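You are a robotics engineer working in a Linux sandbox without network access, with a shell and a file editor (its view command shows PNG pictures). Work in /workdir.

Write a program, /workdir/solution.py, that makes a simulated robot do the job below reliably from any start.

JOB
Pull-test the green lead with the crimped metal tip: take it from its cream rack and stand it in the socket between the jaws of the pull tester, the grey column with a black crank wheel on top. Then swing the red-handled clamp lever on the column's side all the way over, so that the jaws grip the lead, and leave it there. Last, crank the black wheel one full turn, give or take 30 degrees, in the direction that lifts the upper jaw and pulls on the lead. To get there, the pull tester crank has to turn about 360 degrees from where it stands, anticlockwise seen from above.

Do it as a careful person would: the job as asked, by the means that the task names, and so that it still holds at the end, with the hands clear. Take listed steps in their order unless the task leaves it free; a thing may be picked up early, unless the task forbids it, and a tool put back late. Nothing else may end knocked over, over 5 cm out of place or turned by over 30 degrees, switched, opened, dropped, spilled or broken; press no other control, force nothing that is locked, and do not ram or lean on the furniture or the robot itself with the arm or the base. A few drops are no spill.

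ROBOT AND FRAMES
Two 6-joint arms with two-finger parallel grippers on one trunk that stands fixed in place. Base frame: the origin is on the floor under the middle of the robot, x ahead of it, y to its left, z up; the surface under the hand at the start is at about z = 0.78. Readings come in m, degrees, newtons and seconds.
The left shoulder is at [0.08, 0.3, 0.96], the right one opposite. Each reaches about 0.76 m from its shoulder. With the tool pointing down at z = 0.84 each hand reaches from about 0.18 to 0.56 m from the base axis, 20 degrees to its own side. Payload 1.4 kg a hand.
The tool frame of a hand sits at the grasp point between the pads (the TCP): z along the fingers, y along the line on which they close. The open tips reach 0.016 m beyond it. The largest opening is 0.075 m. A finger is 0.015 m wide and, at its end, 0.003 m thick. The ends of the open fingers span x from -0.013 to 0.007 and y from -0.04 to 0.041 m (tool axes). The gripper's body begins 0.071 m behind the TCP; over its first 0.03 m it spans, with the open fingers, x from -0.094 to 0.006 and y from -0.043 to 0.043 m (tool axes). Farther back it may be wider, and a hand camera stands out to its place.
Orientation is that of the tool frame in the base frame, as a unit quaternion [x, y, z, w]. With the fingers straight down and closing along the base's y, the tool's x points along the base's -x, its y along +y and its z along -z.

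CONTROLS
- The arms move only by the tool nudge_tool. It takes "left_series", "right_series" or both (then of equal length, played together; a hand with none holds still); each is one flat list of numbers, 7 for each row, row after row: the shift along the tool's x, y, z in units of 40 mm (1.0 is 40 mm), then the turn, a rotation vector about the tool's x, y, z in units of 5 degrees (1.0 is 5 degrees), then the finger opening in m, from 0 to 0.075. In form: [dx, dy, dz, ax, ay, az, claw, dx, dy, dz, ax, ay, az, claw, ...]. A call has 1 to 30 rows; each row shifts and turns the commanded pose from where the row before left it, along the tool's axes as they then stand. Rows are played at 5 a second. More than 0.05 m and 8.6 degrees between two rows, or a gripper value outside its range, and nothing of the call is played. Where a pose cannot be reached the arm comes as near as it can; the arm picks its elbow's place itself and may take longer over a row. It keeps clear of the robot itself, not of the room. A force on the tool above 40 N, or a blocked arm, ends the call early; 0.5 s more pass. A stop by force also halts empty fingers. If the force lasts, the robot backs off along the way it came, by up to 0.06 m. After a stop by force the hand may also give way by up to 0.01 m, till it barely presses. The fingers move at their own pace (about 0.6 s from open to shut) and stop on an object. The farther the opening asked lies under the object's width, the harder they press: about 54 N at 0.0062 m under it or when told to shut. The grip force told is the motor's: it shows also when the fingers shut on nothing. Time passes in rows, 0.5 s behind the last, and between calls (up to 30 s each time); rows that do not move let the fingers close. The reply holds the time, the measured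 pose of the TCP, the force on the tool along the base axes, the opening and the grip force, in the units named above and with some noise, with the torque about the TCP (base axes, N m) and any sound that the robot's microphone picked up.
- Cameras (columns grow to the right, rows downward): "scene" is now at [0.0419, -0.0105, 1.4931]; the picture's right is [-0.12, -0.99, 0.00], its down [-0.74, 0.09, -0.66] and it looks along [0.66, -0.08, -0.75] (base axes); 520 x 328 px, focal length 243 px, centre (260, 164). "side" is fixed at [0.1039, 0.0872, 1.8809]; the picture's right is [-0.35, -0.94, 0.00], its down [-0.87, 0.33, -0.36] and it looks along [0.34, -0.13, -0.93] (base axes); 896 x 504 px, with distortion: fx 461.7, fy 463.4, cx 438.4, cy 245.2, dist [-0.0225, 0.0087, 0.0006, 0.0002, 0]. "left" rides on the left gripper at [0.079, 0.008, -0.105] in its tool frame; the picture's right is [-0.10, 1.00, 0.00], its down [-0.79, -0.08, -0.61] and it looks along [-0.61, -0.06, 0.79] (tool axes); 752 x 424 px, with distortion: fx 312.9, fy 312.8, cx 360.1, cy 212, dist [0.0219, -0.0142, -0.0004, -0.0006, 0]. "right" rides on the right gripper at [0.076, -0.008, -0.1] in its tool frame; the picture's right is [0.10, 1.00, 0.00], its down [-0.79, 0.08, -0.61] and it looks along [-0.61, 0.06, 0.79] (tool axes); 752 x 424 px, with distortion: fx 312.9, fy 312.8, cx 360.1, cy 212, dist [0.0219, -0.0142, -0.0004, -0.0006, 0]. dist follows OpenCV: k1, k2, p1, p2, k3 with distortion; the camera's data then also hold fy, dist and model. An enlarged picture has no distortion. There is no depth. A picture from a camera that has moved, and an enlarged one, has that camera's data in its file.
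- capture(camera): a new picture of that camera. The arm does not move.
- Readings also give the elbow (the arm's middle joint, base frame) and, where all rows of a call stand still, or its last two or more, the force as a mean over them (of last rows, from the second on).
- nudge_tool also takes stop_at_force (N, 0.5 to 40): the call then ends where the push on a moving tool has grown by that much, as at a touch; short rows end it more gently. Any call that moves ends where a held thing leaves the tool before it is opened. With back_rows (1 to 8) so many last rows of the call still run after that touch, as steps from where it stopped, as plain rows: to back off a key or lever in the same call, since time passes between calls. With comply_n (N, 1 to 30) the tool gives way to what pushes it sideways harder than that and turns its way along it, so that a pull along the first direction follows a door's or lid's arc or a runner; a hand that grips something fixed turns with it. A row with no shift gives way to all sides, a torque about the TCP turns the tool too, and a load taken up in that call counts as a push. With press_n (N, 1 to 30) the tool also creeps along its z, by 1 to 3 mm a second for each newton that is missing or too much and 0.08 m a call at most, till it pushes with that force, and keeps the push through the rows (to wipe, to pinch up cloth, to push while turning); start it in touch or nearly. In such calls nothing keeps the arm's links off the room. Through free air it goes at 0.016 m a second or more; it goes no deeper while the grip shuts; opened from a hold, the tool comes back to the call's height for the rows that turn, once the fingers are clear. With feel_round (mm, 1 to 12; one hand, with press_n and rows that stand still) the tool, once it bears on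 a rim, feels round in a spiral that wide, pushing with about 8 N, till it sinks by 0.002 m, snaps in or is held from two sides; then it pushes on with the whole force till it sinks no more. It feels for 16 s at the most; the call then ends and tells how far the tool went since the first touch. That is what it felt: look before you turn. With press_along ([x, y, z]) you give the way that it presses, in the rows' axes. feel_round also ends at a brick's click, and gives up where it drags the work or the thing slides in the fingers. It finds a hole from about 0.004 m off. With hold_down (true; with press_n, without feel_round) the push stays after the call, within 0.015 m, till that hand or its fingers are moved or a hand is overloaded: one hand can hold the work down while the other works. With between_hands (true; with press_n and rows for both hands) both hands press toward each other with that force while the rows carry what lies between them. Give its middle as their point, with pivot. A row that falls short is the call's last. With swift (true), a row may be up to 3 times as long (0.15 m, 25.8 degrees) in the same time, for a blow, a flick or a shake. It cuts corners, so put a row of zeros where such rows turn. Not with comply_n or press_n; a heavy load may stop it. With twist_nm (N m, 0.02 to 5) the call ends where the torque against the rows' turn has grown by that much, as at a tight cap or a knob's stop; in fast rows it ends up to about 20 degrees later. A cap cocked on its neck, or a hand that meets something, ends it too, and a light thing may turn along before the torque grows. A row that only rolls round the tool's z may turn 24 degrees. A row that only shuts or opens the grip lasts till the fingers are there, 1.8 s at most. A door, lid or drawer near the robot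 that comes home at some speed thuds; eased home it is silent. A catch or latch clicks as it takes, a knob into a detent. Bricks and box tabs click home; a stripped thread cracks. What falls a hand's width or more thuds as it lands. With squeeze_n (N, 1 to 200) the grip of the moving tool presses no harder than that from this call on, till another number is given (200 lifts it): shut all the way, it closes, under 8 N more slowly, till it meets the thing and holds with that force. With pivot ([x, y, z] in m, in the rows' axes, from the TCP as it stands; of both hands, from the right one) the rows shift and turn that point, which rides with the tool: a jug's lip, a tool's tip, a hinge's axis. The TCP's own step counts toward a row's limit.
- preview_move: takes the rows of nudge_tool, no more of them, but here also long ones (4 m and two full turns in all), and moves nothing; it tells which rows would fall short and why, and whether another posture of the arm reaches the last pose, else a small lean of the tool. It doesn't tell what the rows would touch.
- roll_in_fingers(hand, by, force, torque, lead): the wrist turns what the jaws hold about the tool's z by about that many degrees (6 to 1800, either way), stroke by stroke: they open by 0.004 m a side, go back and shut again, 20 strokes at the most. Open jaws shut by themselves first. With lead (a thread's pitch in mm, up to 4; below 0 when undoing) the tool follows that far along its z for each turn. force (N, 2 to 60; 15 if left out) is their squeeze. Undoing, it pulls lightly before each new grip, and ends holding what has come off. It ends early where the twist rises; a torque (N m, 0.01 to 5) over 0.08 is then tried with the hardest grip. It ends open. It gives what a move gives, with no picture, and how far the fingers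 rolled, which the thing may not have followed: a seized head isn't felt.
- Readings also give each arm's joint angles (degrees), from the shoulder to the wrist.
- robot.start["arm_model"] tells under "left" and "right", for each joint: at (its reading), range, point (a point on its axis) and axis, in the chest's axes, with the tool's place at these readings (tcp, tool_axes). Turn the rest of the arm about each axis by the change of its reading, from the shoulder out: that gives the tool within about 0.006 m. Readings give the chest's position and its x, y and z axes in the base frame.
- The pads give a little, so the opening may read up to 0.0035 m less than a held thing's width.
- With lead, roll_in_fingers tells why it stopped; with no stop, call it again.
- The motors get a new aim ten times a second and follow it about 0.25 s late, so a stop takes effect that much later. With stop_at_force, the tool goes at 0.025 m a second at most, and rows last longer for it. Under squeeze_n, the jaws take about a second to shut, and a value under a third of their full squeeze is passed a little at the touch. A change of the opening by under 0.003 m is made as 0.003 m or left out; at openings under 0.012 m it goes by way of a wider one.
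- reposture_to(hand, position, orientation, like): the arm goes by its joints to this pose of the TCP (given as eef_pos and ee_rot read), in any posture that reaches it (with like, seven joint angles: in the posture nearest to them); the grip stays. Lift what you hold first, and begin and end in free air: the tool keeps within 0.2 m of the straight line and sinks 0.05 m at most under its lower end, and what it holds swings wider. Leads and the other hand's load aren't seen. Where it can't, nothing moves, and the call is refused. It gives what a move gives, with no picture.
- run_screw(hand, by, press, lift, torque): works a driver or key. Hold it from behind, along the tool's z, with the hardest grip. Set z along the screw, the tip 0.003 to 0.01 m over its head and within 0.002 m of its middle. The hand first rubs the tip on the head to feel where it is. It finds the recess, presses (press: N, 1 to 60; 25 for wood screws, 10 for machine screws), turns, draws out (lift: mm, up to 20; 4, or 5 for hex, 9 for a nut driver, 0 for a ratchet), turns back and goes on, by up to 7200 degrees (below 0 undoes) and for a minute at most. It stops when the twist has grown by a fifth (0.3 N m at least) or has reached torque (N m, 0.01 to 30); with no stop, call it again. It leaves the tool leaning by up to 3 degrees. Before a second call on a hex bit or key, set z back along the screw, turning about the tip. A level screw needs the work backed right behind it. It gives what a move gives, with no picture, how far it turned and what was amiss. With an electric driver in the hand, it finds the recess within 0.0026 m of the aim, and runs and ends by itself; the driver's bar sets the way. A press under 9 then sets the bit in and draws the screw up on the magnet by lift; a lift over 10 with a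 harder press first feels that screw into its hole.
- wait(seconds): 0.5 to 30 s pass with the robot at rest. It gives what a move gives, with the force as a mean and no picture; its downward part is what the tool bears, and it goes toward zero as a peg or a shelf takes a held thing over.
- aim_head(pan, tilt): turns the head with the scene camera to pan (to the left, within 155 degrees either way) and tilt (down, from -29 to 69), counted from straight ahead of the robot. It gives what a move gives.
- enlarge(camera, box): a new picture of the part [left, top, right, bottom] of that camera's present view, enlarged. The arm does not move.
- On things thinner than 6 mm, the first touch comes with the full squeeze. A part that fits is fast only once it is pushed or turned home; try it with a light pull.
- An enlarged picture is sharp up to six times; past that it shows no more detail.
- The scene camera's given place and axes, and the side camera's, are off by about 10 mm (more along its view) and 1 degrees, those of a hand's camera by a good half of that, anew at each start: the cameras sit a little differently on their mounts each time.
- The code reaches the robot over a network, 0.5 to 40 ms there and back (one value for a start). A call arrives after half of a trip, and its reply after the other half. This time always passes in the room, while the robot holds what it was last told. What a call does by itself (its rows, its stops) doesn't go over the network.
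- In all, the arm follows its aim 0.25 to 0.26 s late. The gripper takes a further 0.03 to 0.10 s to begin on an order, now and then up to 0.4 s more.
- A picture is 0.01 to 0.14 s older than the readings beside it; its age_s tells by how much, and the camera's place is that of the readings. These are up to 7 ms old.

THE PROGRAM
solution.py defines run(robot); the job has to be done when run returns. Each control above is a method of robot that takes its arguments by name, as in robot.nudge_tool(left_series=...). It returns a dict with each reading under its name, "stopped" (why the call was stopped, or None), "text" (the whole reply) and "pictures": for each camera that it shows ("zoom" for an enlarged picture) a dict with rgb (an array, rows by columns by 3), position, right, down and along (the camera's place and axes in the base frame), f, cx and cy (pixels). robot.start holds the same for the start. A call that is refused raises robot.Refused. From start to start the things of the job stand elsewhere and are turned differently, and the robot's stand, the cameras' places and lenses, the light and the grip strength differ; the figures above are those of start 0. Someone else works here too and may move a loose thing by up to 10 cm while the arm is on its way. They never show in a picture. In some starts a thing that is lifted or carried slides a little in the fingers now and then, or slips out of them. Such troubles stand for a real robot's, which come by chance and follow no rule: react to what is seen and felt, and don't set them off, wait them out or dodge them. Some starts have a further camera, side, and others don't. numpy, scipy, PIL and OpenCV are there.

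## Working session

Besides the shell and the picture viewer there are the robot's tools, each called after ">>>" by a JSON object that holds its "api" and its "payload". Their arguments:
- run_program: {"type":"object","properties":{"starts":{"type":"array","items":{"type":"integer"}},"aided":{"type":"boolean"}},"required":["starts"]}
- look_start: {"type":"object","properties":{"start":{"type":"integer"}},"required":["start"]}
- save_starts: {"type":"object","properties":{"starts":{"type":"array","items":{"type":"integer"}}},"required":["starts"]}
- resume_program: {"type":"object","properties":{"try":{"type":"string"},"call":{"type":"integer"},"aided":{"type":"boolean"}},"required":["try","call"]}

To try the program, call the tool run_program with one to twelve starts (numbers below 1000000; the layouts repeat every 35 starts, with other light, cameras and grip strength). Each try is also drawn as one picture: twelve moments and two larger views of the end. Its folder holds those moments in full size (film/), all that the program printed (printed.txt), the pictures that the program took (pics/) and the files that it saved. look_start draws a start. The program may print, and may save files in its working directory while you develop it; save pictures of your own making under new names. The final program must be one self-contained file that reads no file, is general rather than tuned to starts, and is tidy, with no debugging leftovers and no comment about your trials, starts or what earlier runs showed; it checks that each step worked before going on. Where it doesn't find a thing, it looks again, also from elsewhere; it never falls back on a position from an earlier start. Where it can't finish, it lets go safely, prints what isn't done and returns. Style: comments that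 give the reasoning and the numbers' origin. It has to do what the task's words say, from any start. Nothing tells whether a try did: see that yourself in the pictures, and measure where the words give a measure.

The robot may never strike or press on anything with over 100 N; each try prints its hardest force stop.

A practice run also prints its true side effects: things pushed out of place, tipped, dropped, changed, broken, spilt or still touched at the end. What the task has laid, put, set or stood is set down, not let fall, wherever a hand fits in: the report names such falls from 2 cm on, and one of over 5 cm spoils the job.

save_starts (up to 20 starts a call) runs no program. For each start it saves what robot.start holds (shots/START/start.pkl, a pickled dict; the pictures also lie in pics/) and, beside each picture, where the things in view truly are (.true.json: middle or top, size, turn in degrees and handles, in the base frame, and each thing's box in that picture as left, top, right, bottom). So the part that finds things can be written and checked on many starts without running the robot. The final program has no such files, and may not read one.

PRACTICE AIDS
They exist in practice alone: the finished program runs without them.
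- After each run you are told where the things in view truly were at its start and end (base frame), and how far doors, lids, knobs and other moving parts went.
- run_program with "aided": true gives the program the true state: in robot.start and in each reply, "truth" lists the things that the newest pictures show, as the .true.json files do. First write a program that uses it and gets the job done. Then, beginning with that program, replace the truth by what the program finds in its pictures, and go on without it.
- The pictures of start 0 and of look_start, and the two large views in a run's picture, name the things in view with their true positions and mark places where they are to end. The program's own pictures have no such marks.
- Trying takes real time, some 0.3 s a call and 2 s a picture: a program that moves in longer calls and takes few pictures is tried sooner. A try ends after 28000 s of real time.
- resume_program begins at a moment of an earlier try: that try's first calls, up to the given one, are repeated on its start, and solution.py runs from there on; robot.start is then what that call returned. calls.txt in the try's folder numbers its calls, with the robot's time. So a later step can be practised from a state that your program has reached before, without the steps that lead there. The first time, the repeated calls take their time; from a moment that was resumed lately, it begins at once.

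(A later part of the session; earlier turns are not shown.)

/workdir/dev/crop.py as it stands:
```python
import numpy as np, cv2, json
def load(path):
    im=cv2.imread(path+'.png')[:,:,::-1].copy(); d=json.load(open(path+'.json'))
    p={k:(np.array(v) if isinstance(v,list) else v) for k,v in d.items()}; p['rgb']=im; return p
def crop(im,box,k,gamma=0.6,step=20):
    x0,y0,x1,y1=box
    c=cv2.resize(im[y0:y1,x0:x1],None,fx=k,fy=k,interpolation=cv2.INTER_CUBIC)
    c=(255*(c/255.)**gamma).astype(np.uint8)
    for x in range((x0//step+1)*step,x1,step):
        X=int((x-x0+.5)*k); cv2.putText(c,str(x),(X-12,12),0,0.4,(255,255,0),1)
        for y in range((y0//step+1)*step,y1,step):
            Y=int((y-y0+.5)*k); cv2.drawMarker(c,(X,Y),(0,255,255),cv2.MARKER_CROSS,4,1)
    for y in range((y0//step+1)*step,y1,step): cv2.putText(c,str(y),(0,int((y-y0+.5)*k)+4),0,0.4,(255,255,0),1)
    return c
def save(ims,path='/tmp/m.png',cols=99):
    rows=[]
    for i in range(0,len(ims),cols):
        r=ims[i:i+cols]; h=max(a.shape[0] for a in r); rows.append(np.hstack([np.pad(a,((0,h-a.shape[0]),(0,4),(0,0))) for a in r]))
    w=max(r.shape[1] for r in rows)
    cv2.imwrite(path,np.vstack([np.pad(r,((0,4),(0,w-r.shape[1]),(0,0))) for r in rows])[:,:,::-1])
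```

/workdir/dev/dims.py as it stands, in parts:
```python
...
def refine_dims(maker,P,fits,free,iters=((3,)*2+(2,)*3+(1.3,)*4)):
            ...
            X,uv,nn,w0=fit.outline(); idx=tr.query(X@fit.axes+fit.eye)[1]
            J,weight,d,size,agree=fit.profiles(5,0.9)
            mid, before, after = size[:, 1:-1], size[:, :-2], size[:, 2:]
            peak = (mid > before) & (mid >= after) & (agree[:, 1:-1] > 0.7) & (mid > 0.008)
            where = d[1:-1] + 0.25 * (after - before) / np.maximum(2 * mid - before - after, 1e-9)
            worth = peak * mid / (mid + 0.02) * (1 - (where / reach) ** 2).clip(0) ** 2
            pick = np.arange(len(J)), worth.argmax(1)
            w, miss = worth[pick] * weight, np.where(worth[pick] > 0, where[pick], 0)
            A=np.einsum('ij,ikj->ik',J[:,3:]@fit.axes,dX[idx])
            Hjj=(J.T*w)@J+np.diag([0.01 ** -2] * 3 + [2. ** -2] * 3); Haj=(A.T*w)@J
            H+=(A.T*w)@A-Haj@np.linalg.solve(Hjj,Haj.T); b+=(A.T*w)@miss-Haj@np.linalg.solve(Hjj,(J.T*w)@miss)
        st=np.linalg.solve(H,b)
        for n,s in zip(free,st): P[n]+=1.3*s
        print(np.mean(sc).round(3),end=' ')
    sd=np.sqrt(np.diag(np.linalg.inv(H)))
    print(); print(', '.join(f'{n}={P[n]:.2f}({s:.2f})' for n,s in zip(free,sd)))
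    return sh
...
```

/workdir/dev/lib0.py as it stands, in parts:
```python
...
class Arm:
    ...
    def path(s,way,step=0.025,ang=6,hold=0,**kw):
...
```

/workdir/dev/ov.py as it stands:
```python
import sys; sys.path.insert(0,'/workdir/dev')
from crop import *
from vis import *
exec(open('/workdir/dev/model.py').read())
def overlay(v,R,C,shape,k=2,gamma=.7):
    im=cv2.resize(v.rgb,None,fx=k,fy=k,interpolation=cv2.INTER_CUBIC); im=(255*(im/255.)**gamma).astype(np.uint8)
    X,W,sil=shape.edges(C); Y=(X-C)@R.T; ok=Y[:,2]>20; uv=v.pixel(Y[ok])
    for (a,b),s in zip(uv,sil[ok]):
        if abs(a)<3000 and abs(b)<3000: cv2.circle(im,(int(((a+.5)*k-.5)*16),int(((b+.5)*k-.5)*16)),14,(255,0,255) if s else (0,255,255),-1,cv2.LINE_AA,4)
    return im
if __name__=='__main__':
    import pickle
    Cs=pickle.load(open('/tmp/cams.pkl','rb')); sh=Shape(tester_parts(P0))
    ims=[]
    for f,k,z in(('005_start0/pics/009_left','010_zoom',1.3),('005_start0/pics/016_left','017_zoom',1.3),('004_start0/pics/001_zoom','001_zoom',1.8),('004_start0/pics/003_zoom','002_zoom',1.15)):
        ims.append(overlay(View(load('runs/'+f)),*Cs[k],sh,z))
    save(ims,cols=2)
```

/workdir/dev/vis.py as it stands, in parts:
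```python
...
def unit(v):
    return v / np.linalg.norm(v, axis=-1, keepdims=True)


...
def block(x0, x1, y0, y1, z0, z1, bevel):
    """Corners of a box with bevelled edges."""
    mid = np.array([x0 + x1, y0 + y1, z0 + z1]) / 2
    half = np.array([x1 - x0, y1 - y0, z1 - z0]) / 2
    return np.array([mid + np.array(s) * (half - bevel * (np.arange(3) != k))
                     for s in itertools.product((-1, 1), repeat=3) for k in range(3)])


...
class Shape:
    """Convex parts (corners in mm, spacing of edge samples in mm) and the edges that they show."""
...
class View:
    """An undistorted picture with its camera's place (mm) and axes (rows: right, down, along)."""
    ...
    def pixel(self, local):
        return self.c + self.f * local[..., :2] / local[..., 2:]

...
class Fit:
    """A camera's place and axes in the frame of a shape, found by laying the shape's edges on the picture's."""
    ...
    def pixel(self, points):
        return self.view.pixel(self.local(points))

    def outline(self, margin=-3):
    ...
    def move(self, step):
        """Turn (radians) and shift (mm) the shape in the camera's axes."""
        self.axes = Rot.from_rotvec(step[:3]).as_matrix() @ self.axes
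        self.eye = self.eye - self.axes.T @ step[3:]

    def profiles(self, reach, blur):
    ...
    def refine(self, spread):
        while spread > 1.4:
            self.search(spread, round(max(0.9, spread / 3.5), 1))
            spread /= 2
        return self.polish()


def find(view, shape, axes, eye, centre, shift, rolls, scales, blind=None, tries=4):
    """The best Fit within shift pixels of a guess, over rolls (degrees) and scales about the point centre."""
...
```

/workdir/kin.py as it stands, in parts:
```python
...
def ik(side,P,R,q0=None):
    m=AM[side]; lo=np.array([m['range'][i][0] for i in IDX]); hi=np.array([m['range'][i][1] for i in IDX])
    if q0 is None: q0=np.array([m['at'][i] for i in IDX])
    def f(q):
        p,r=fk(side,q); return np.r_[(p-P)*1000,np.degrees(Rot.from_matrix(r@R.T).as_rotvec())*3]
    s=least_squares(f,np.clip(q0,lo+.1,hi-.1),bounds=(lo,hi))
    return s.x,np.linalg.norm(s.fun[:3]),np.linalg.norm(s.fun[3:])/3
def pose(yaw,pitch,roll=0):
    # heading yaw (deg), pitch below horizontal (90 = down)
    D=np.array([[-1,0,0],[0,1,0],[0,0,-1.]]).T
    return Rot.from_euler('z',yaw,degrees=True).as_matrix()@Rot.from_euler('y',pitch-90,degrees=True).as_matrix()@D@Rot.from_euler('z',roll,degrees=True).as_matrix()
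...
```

View /tmp/m.png

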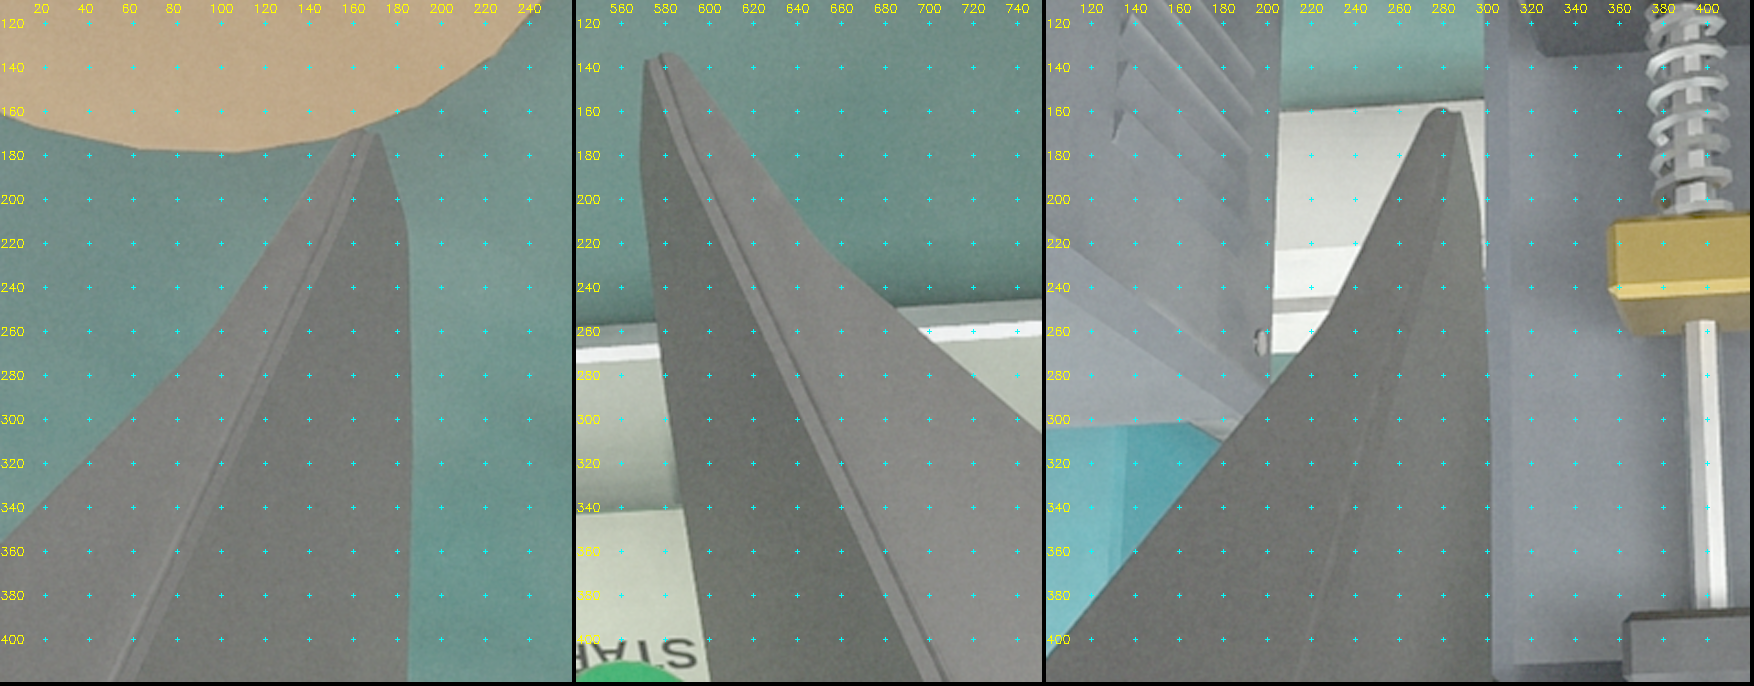

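```bash
cd /workdir; cat > dev/fing.py <<'E'
import sys,time,glob,pickle,os; sys.path.insert(0,'/workdir/dev')
from ov import *
from scipy.optimize import least_squares
np.set_printoptions(precision=1,suppress=True,linewidth=150)
def nominal(v,side):
    s=1 if side=='left' else -1
    return NOM[side]
d=pickle.load(open('shots/0/start.pkl','rb')); NOM={}
for side in('left','right'):
    A=[];E=[]
    for s in os.listdir('shots'):
        if not os.path.exists(f'shots/{s}/start.pkl'): continue
        d=pickle.load(open(f'shots/{s}/start.pkl','rb')); v=View(d['pictures'][side]); R=Rot.from_quat(d[side+'_ee_rot']).as_matrix()
        A.append(v.axes@R); E.append(R.T@(v.eye-1000*np.array(d[side+'_eef_pos'])))
    print(side,np.mean(E,0),np.std(E,0),np.degrees((Rot.from_matrix(A)*Rot.from_matrix(A).mean().inv()).as_rotvec().std(0)))
    NOM[side]=(Rot.from_matrix(A).mean().as_matrix(),np.mean(E,0))
    print(NOM[side][0].round(3).tolist())
v=View(load('runs/008_start1/pics/004_zoom')); v2=View(load('runs/008_start1/pics/019_zoom'))
# picks: left image finger (-y), right image finger (+y)
pk=[((94,258),(649,220)),((155,171),(584,135)),((171,171),(571,137)),((185,212),(568.5,180))]
R,C=NOM['left']
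def res(x):
    r=[]; Rr=Rot.from_rotvec(np.radians(x[:3])).as_matrix()@R; Cc=C+x[3:6]
    for i,(a,b) in enumerate(pk):
        P=x[6+3*i:9+3*i]
        for s,uv in((-1,a),(1,b)): r+=list(v.pixel(Rr@([P[0],s*(37.5+P[1]),P[2]]-Cc))-uv)
    return np.r_[r,x[:3]/.6,x[3:6]/4,x[13]*5,x[16]*5,(x[14]-16)*2]
s=least_squares(res,np.r_[np.zeros(6),[0,5,0]*4]); print(s.x[:6],s.x[6:].reshape(-1,3),s.fun)
E
python3 dev/fing.py
```

```text
left [  79.2    7.8 -105.5] [0.5 0.4 0.4] [0.1 0.1 0.1]
[[-0.098, 0.995, 0.001], [-0.787, -0.077, -0.612], [-0.609, -0.06, 0.791]]
right [  79.    -7.8 -105.2] [1.  0.6 0.8] [0.1 0.1 0.1]
[[0.098, 0.995, -0.0], [-0.787, 0.077, -0.612], [-0.609, 0.06, 0.791]]
[ 0.2  0.4  0.  -0.   3.  -6.1] [[ -4.8   7.4  -9.6]
 [ -2.5   1.3  11.9]
 [ -5.5  -0.1  16.1]
 [-15.9   0.   17. ]] [ 0.1  1.7 -0.1 -1.6 -0.  -0.5  0.   0.5 -0.1 -0.7  0.3  0.7 -0.2 -1.1 -0.   1.   0.4  0.6  0.1 -0.   0.7 -1.5 -0.3  0.1  0.2]
```

```bash
cd /workdir; cat > dev/fing2.py <<'E'
import sys,time,glob,pickle,os; sys.path.insert(0,'/workdir/dev')
from ov import *
from scipy.optimize import least_squares
np.set_printoptions(precision=1,suppress=True,linewidth=150)
class Outline:
    def __init__(s,P,w,gap=.5):
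        s.P=P; rows=[]; s.B=[]
        for sg in(-1,1):
            Q=(P+[0,w/2,0])*[1,sg,1]
            for i in range(len(P)-1):
                n=NS[i]
                for t in (np.arange(n)+.5)/n:
                    rows.append(np.r_[Q[i]+(Q[i+1]-Q[i])*t,unit(Q[i+1]-Q[i])]); b=np.zeros((len(P),3,3)); b[i]=np.diag([1,sg,1])*(1-t); b[i+1]=np.diag([1,sg,1])*t; s.B.append(b.reshape(-1,3))
        rows=np.array(rows); s.at,s.way=rows[:,:3],rows[:,3:]; s.B=np.array(s.B)
    def edges(s,eye): return s.at,s.way,np.ones(len(s.at),bool)
NS=[30,30,8,16,30]
def tool_view(pic,r,side):
    v=View(pic); R=Rot.from_quat(r[side+'_ee_rot']).as_matrix()
    return v,v.axes@R,R.T@(v.eye-1000*np.array(r[side+'_eef_pos']))
Rn=Rot.from_matrix([[-0.098, 0.995, 0.001], [-0.787, -0.077, -0.612], [-0.609, -0.06, 0.791]]).as_matrix(); Cn=np.array([79.2,7.8,-105.5])
if __name__=='__main__':
    b='runs/008_start1/pics/'
    vs=[(View(load(b+'004_zoom')),75),(View(load(b+'019_zoom')),30),(View(load(b+'021_zoom')),12.2),(View(load(b+'017_zoom')),75)]
    pk=[(0,-1,1,94,258),(0,1,1,649,220),(0,-1,2,157,169),(0,1,2,583,134),(0,-1,3,171,171),(0,1,3,571,137),(0,-1,4,185,212),(0,1,4,568.5,180),
        (1,-1,1,228,252),(1,-1,2,275,159),(1,-1,3,288,160),(1,-1,4,296,203),(0,-1,0,0,356),(0,-1,5,185,420)]
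    def res(x):
        r=[]; Rr=Rot.from_rotvec(np.radians(x[:3])).as_matrix()@Rn; Cc=Cn+x[3:6]; P=x[6:].reshape(-1,3)
        for k,s,i,u,vv in pk: r+=list(vs[k][0].pixel(Rr@((P[i]+[0,vs[k][1]/2,0])*[1,s,1]-Cc))-(u,vv))
        return np.r_[r,x[:3]/.6,x[3:6]/4,(P[3,2]-16)*2,P[5,1]-P[4,1],(P[0,0]-P[1,0]-2)]
    s=least_squares(res,np.r_[np.zeros(6),[0,5,0]*6]); print(s.x[:6],s.x[6:].reshape(-1,3),s.fun)
    x=s.x; P=x[6:].reshape(-1,3); R0=Rot.from_rotvec(np.radians(x[:3])).as_matrix()@Rn; C0=Cn+x[3:6]
    groups=[[Fit(v,None,R0,C0) for v,w in vs]]; ws=[[w for v,w in vs]]; noms=[(Rn,Cn)]
    for st in sorted(os.listdir('shots'),key=int):
        if not os.path.exists(f'shots/{st}/start.pkl'): continue
        d=pickle.load(open(f'shots/{st}/start.pkl','rb'))
        for side in('left','right'):
            v,R,C=tool_view(d['pictures'][side],d,side)
            f=find(v,Outline(P,75),R,C,np.array([0,0,0.]),30,(-1.5,0,1.5),(.93,.96,1,1.04,1.08),tries=2)
            if f.score>0.3: groups.append([f]); ws.append([75]); noms.append((R,C))
    print(len(groups))
    for it,reach in enumerate([4,4,3,3,2,2,2,1.5,1.5,1.5]):
        N=P.size; H=np.eye(N)*.3; g=np.zeros(N); keep=[]
        for G,W,(Rm,Cm) in zip(groups,ws,noms):
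            Js=[];As=[];ms=[];wt=[]
            for fit,w in zip(G,W):
                fit.shape=o=Outline(P,w); X,uv,nn,w0=fit.outline(); idx=np.linalg.norm((X@fit.axes+fit.eye)[:,None]-o.at,axis=2).argmin(1)
                J,weight,d,size,agree=fit.profiles(5,0.9)
                mid, before, after = size[:, 1:-1], size[:, :-2], size[:, 2:]
                peak = (mid > before) & (mid >= after) & (agree[:, 1:-1] > 0.7) & (mid > 0.008)
                where = d[1:-1] + 0.25 * (after - before) / np.maximum(2 * mid - before - after, 1e-9)
                worth = peak * mid / (mid + 0.02) * (1 - (where / reach) ** 2).clip(0) ** 2
                pick = np.arange(len(J)), worth.argmax(1)
                wt.append(worth[pick]); ms.append(np.where(worth[pick] > 0, where[pick], 0)); Js.append(J); As.append(np.einsum('ij,ikj->ik',J[:,3:]@fit.axes,o.B[idx]))
            J,A,m,w=map(np.concatenate,(Js,As,ms,wt)); fit=G[0]
            dev=np.r_[Rot.from_matrix(fit.axes@Rm.T).as_rotvec(),-fit.axes@(fit.eye-Cm)]; Pr=np.diag([.01**-2]*3+[4.**-2]*3)*2
            Hj=(J.T*w)@J+Pr; gj=(J.T*w)@m-Pr@dev; Haj=(A.T*w)@J
            H+=(A.T*w)@A-Haj@np.linalg.solve(Hj,Haj.T); g+=(A.T*w)@m-Haj@np.linalg.solve(Hj,gj); keep.append((Hj,gj,Haj,w.mean()))
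        st=np.linalg.solve(H,g); P=P+st.reshape(-1,3)
        for G,(Hj,gj,Haj,_) in zip(groups,keep):
            for fit in G: fit.move(np.linalg.solve(Hj,gj-Haj.T@st))
        print(np.mean([k[3] for k in keep]).round(3),end=' ')
    print(); print(P.round(2).tolist())
    D=np.array([np.r_[np.degrees(Rot.from_matrix(G[0].axes@n[0].T).as_rotvec()),G[0].eye-n[1]] for G,n in zip(groups,noms)]); print(D.mean(0),D.std(0),D[0]); print(np.sort([k[3] for k in keep]).round(2).tolist())
    save([overlay(f.view,f.axes,f.eye,Outline(P,w),1.2) for f,w in zip(groups[0][:2],ws[0])],cols=2)
E
python3 dev/fing2.py
```

```text
[ 0.2  0.2  0.  -0.   2.8 -6.3] [[ -3.4  14.6 -31.4]
 [ -5.4   7.7  -9.1]
 [ -4.3   2.   15.2]
 [ -5.5  -0.1  16.1]
 [-17.3   0.5  18.7]
 [-42.2   0.5 -13.5]] [ 0.2  2.5 -0.1 -0.9  0.  -0.2  0.5 -0.  -0.5 -0.9 -0.4  0.5 -0.1 -0.8  0.1  1.2 -0.2 -1.5  0.5  0.1  0.1  0.5 -0.  -0.5 -0.   0.  -0.  -0.   0.4
  0.4  0.1 -0.   0.7 -1.6  0.2  0.   0. ]
55
0.679 0.678 0.674 0.674 0.659 0.657 0.657 0.638 0.639 0.638 
[[5.47, 15.04, -30.46], [5.3, 7.56, -12.01], [4.96, 2.72, 16.1], [4.13, 0.06, 15.66], [-7.51, -0.2, 13.87], [-35.89, 0.99, -18.42]]
[-0.   0.  -0.   0.   0.4 -0. ] [0.3 0.2 0.4 5.3 3.7 5.8] [-0.3  0.2  0.   9.3  2.4 -8.9]
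[0.21, 0.54, 0.56, 0.56, 0.56, 0.56, 0.57, 0.58, 0.58, 0.59, 0.59, 0.6, 0.61, 0.61, 0.61, 0.61, 0.61, 0.62, 0.62, 0.62, 0.62, 0.62, 0.62, 0.62, 0.62, 0.63, 0.63, 0.63, 0.64, 0.64, 0.64, 0.65, 0.65, 0.65, 0.66, 0.67, 0.68, 0.68, 0.68, 0.69, 0.69, 0.69, 0.69, 0.7, 0.71, 0.71, 0.71, 0.71, 0.72, 0.72, 0.73, 0.73, 0.74, 0.75, 0.76]
```

View /tmp/m.png

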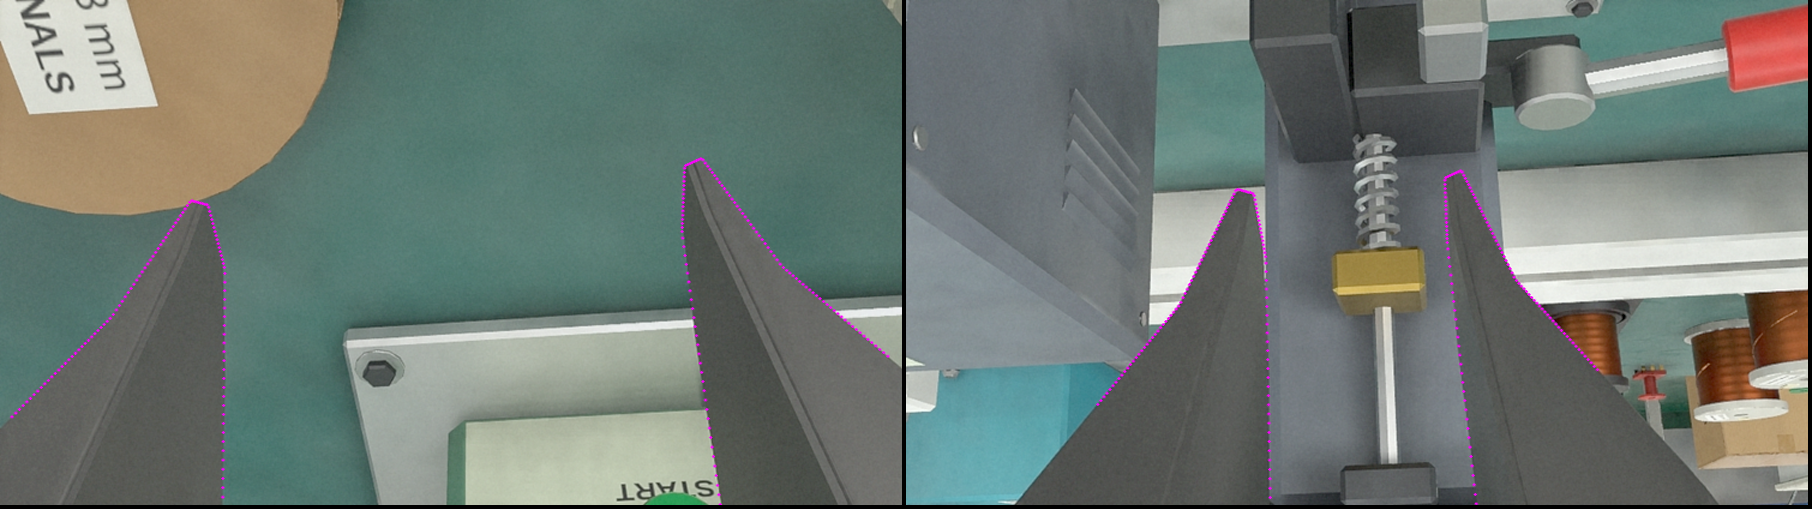

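```bash
cd /workdir; cat > dev/rack.py <<'E'
import sys,time,glob,pickle,os; sys.path.insert(0,'/workdir/dev')
from dims import *
def rack_parts(P):
    globals().update(P)
    parts=[(block(-rx,-h,-ry,ry,rb,rz,rc),5),(block(h,rx,-ry,ry,rb,rz,rc),5),(block(-rx,rx,-ry,ry,0,rb,bc),5)]
    ys=[-ry]+[y+s*h for y in(-80,-40,0,40,80) for s in(-1,1)]+[ry]
    parts+=[(block(-h,h,a,b,rb,rz,dc),3) for a,b in zip(ys[::2],ys[1::2])]
    for y in(-80,-40,0,40,80):
        parts+=[(rod([0,y,8],[0,y,b0],sr,16),2),(rod([0,y,b0],[0,y,b1],br,16),1),(block(-tx,tx,y-ty,y+ty,b1,top,0.2),1.5)]
    return parts
P=dict(rx=30,ry=100,rz=48,rb=8,rc=2.5,bc=1.2,h=4.5,dc=1,sr=2.2,br=2.6,b0=108,b1=116,top=126,tx=2.5,ty=1)
sh=Shape(rack_parts(P)); fits=[]
for f,S in [('006_start2/pics/'+k,[380,-80,780]) for k in('005_left','006_zoom','010_right','012_zoom')]+[('008_start1/pics/'+k,[380,34,780]) for k in('001_zoom','009_left','010_zoom','012_left','013_zoom')]+[('004_start0/pics/002_zoom',[267,-80,780]),('004_start0/pics/004_zoom',[267,-80,780])]:
    v=View(load('runs/'+f))
    if f[-8:] in('006_zoom','012_zoom','013_zoom') : fit=Fit(v,sh,fits[-1].axes,fits[-1].eye).refine(6)
    else: fit=find(v,sh,v.axes,v.eye-S,np.array([0,0,70.]),v.f*0.17,(-4,0,4),(.93,1,1.07))
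    print(f,round(fit.score,3),fit.eye-(v.eye-S),np.degrees(Rot.from_matrix(fit.axes.T@v.axes).as_rotvec())); fits.append(fit)
sh=refine_dims(rack_parts,P,fits,[n for n in P if n not in('top',)],iters=(4,)*3+(3,)*3+(2,)*3+(1.3,)*4)
save([overlay(fits[i].view,fits[i].axes,fits[i].eye,sh,1.2) for i in(1,6,8,10)],cols=2)
E
python3 dev/rack.py
```

```text
006_start2/pics/005_left 0.391 [ 2.  -0.9 -3.6] [ 0.  -0.2 -2.3]
006_start2/pics/006_zoom 0.23 [11.2 13.7  0.5] [ 0.2  1.2 -8.5]
006_start2/pics/010_right 0.264 [-6.   6.1 -7.4] [ 2.6 -2.1  0.8]
006_start2/pics/012_zoom 0.201 [ -1.6  38.3 -28.2] [ 4.8 -2.5  1.2]
008_start1/pics/001_zoom 0.415 [10.4 -3.4  1. ] [ 0.4  0.6 -0.1]
008_start1/pics/009_left 0.361 [-16.4   4.9   4.1] [-1.   1.1 -0.5]
008_start1/pics/010_zoom 0.294 [-18.3   5.1   1.6] [-1.1  0.5 -0.4]
008_start1/pics/012_left 0.349 [-13.8  10.7   4.2] [-0.6  0.7 -0.5]
008_start1/pics/013_zoom 0.272 [-12.3   9.2   8.2] [-0.1  1.8 -0.2]
004_start0/pics/002_zoom 0.383 [ 9.8 -0.9 -5.4] [-0.   0.5  0.3]
004_start0/pics/004_zoom 0.309 [-1.5  0.5 -1.8] [-0.5  0.6 -0.1]
0.318 0.375 0.409 0.437 0.436 0.452 0.447 0.454 0.449 0.453 0.446 0.447 0.447 
rx=30.03(0.03), ry=100.06(0.06), rz=47.77(0.10), rb=9.69(0.34), rc=1.54(0.03), bc=1.62(0.28), h=3.97(0.02), dc=-0.01(0.02), sr=2.32(0.01), br=2.77(0.02), b0=106.41(0.08), b1=113.90(0.08), tx=3.04(0.02), ty=0.97(0.01)
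```

View /tmp/m.png

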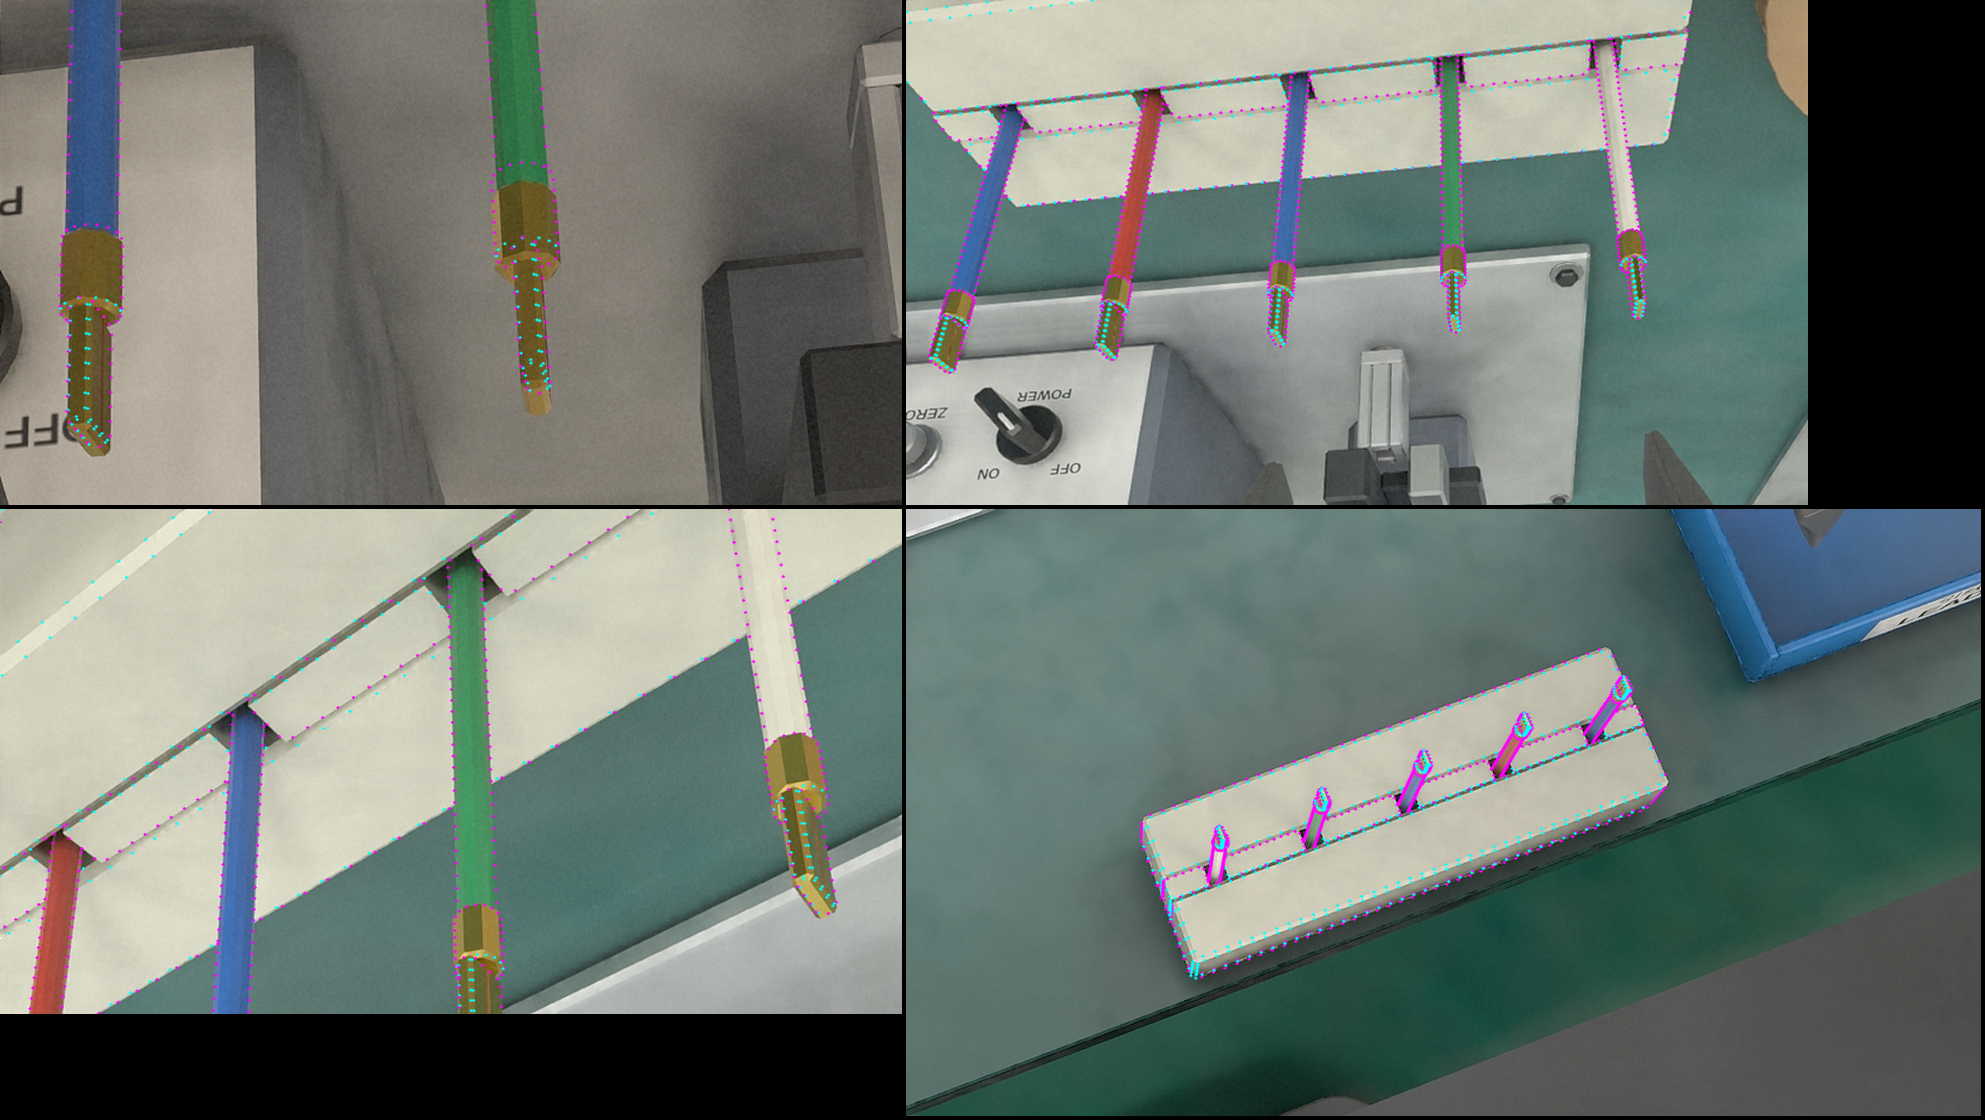

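```bash
cd /workdir; cat > dev/reach.py <<'E'
import sys; sys.path.insert(0,'/workdir')
from kin import *
def ok(side,P,y,p,roll=0):
    q,e,er=ik(side,np.array(P),pose(y,p,roll)); return e<.5 and er<.5 and q[2]>18 and abs(q[3])<84 and 8<q[4]<172
for S in([.61,.02],[.56,.07],[.56,.02],[.46,-.03]):
    S=np.r_[S,.8]; print('S',S)
    for name,d,yaws in(('ins hi',[-.007,0,.185],(0,-10,-20)),('ins lo',[-.007,0,.135],(0,-10,-20)),('lever0',[.036,.118,.11],(-30,-45,-60)),('lever1',[-.024,.06,.11],(0,-20,-40)),('far',[.095+.041,-.018,.275],(-54,-39,-24,-9,6)),('near',[.095-.041,.018,.275],(-54,-39,-24,-9,6))):
        out=[]
        for y in yaws:
            ps=[p for p in range(0,91,5) if ok('left',S+d,y,p)]; out.append(f'{y}:{ps[0]}-{ps[-1]}' if ps else f'{y}:none')
        print('  ',name,out)
    print('   right',[(y,[p for p in range(30,66,5) if ok('right',S+[-.06,-.12,.19],y,p)]) for y in(45,60,75)])
E
python3 dev/reach.py
```

```text
S [0.61 0.02 0.8 ]
   ins hi ['0:0-40', '-10:0-45', '-20:0-45']
   ins lo ['0:0-45', '-10:0-50', '-20:0-50']
   lever0 ['-30:0-50', '-45:0-50', '-60:0-40']
   lever1 ['0:0-60', '-20:0-60', '-40:0-60']
   far ['-54:none', '-39:none', '-24:0-0', '-9:none', '6:none']
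   near ['-54:0-15', '-39:0-25', '-24:0-25', '-9:0-25', '6:0-20']
   right [(45, [30, 35, 40, 45, 50, 55, 60]), (60, [30, 35, 40, 45, 50, 55]), (75, [30, 35, 40, 45, 50])]
S [0.56 0.07 0.8 ]
   ins hi ['0:0-55', '-10:0-60', '-20:0-60']
   ins lo ['0:0-65', '-10:0-65', '-20:0-65']
   lever0 ['-30:0-65', '-45:0-65', '-60:0-60']
   lever1 ['0:0-75', '-20:0-75', '-40:0-75']
   far ['-54:0-10', '-39:0-15', '-24:0-20', '-9:0-20', '6:0-15']
   near ['-54:0-30', '-39:0-35', '-24:0-35', '-9:0-35', '6:0-35']
   right [(45, [30, 35, 40, 45, 50, 55, 60, 65]), (60, [30, 35, 40, 45, 50, 55, 60, 65]), (75, [30, 35, 40, 45, 50, 55, 60])]
S [0.56 0.02 0.8 ]
   ins hi ['0:0-50', '-10:0-55', '-20:0-55']
   ins lo ['0:0-55', '-10:0-60', '-20:0-60']
   lever0 ['-30:0-65', '-45:0-60', '-60:0-60']
   lever1 ['0:0-70', '-20:0-70', '-40:0-70']
   far ['-54:0-5', '-39:0-10', '-24:0-15', '-9:0-10', '6:0-5']
   near ['-54:0-30', '-39:0-35', '-24:0-35', '-9:0-30', '6:0-30']
   right [(45, [30, 35, 40, 45, 50, 55, 60, 65]), (60, [30, 35, 40, 45, 50, 55, 60, 65]), (75, [30, 35, 40, 45, 50, 55, 60, 65])]
S [ 0.46 -0.03  0.8 ]
   ins hi ['0:0-60', '-10:0-65', '-20:0-65']
   ins lo ['0:0-70', '-10:0-70', '-20:0-70']
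   lever0 ['-30:0-80', '-45:0-80', '-60:0-80']
   lever1 ['0:0-85', '-20:5-85', '-40:5-85']
   far ['-54:0-25', '-39:0-30', '-24:0-30', '-9:0-25', '6:0-20']
   near ['-54:0-45', '-39:0-45', '-24:0-45', '-9:0-40', '6:0-35']
   right [(45, [30, 35, 40, 45, 50, 55, 60, 65]), (60, [30, 35, 40, 45, 50, 55, 60, 65]), (75, [30, 35, 40, 45, 50, 55, 60, 65])]
```

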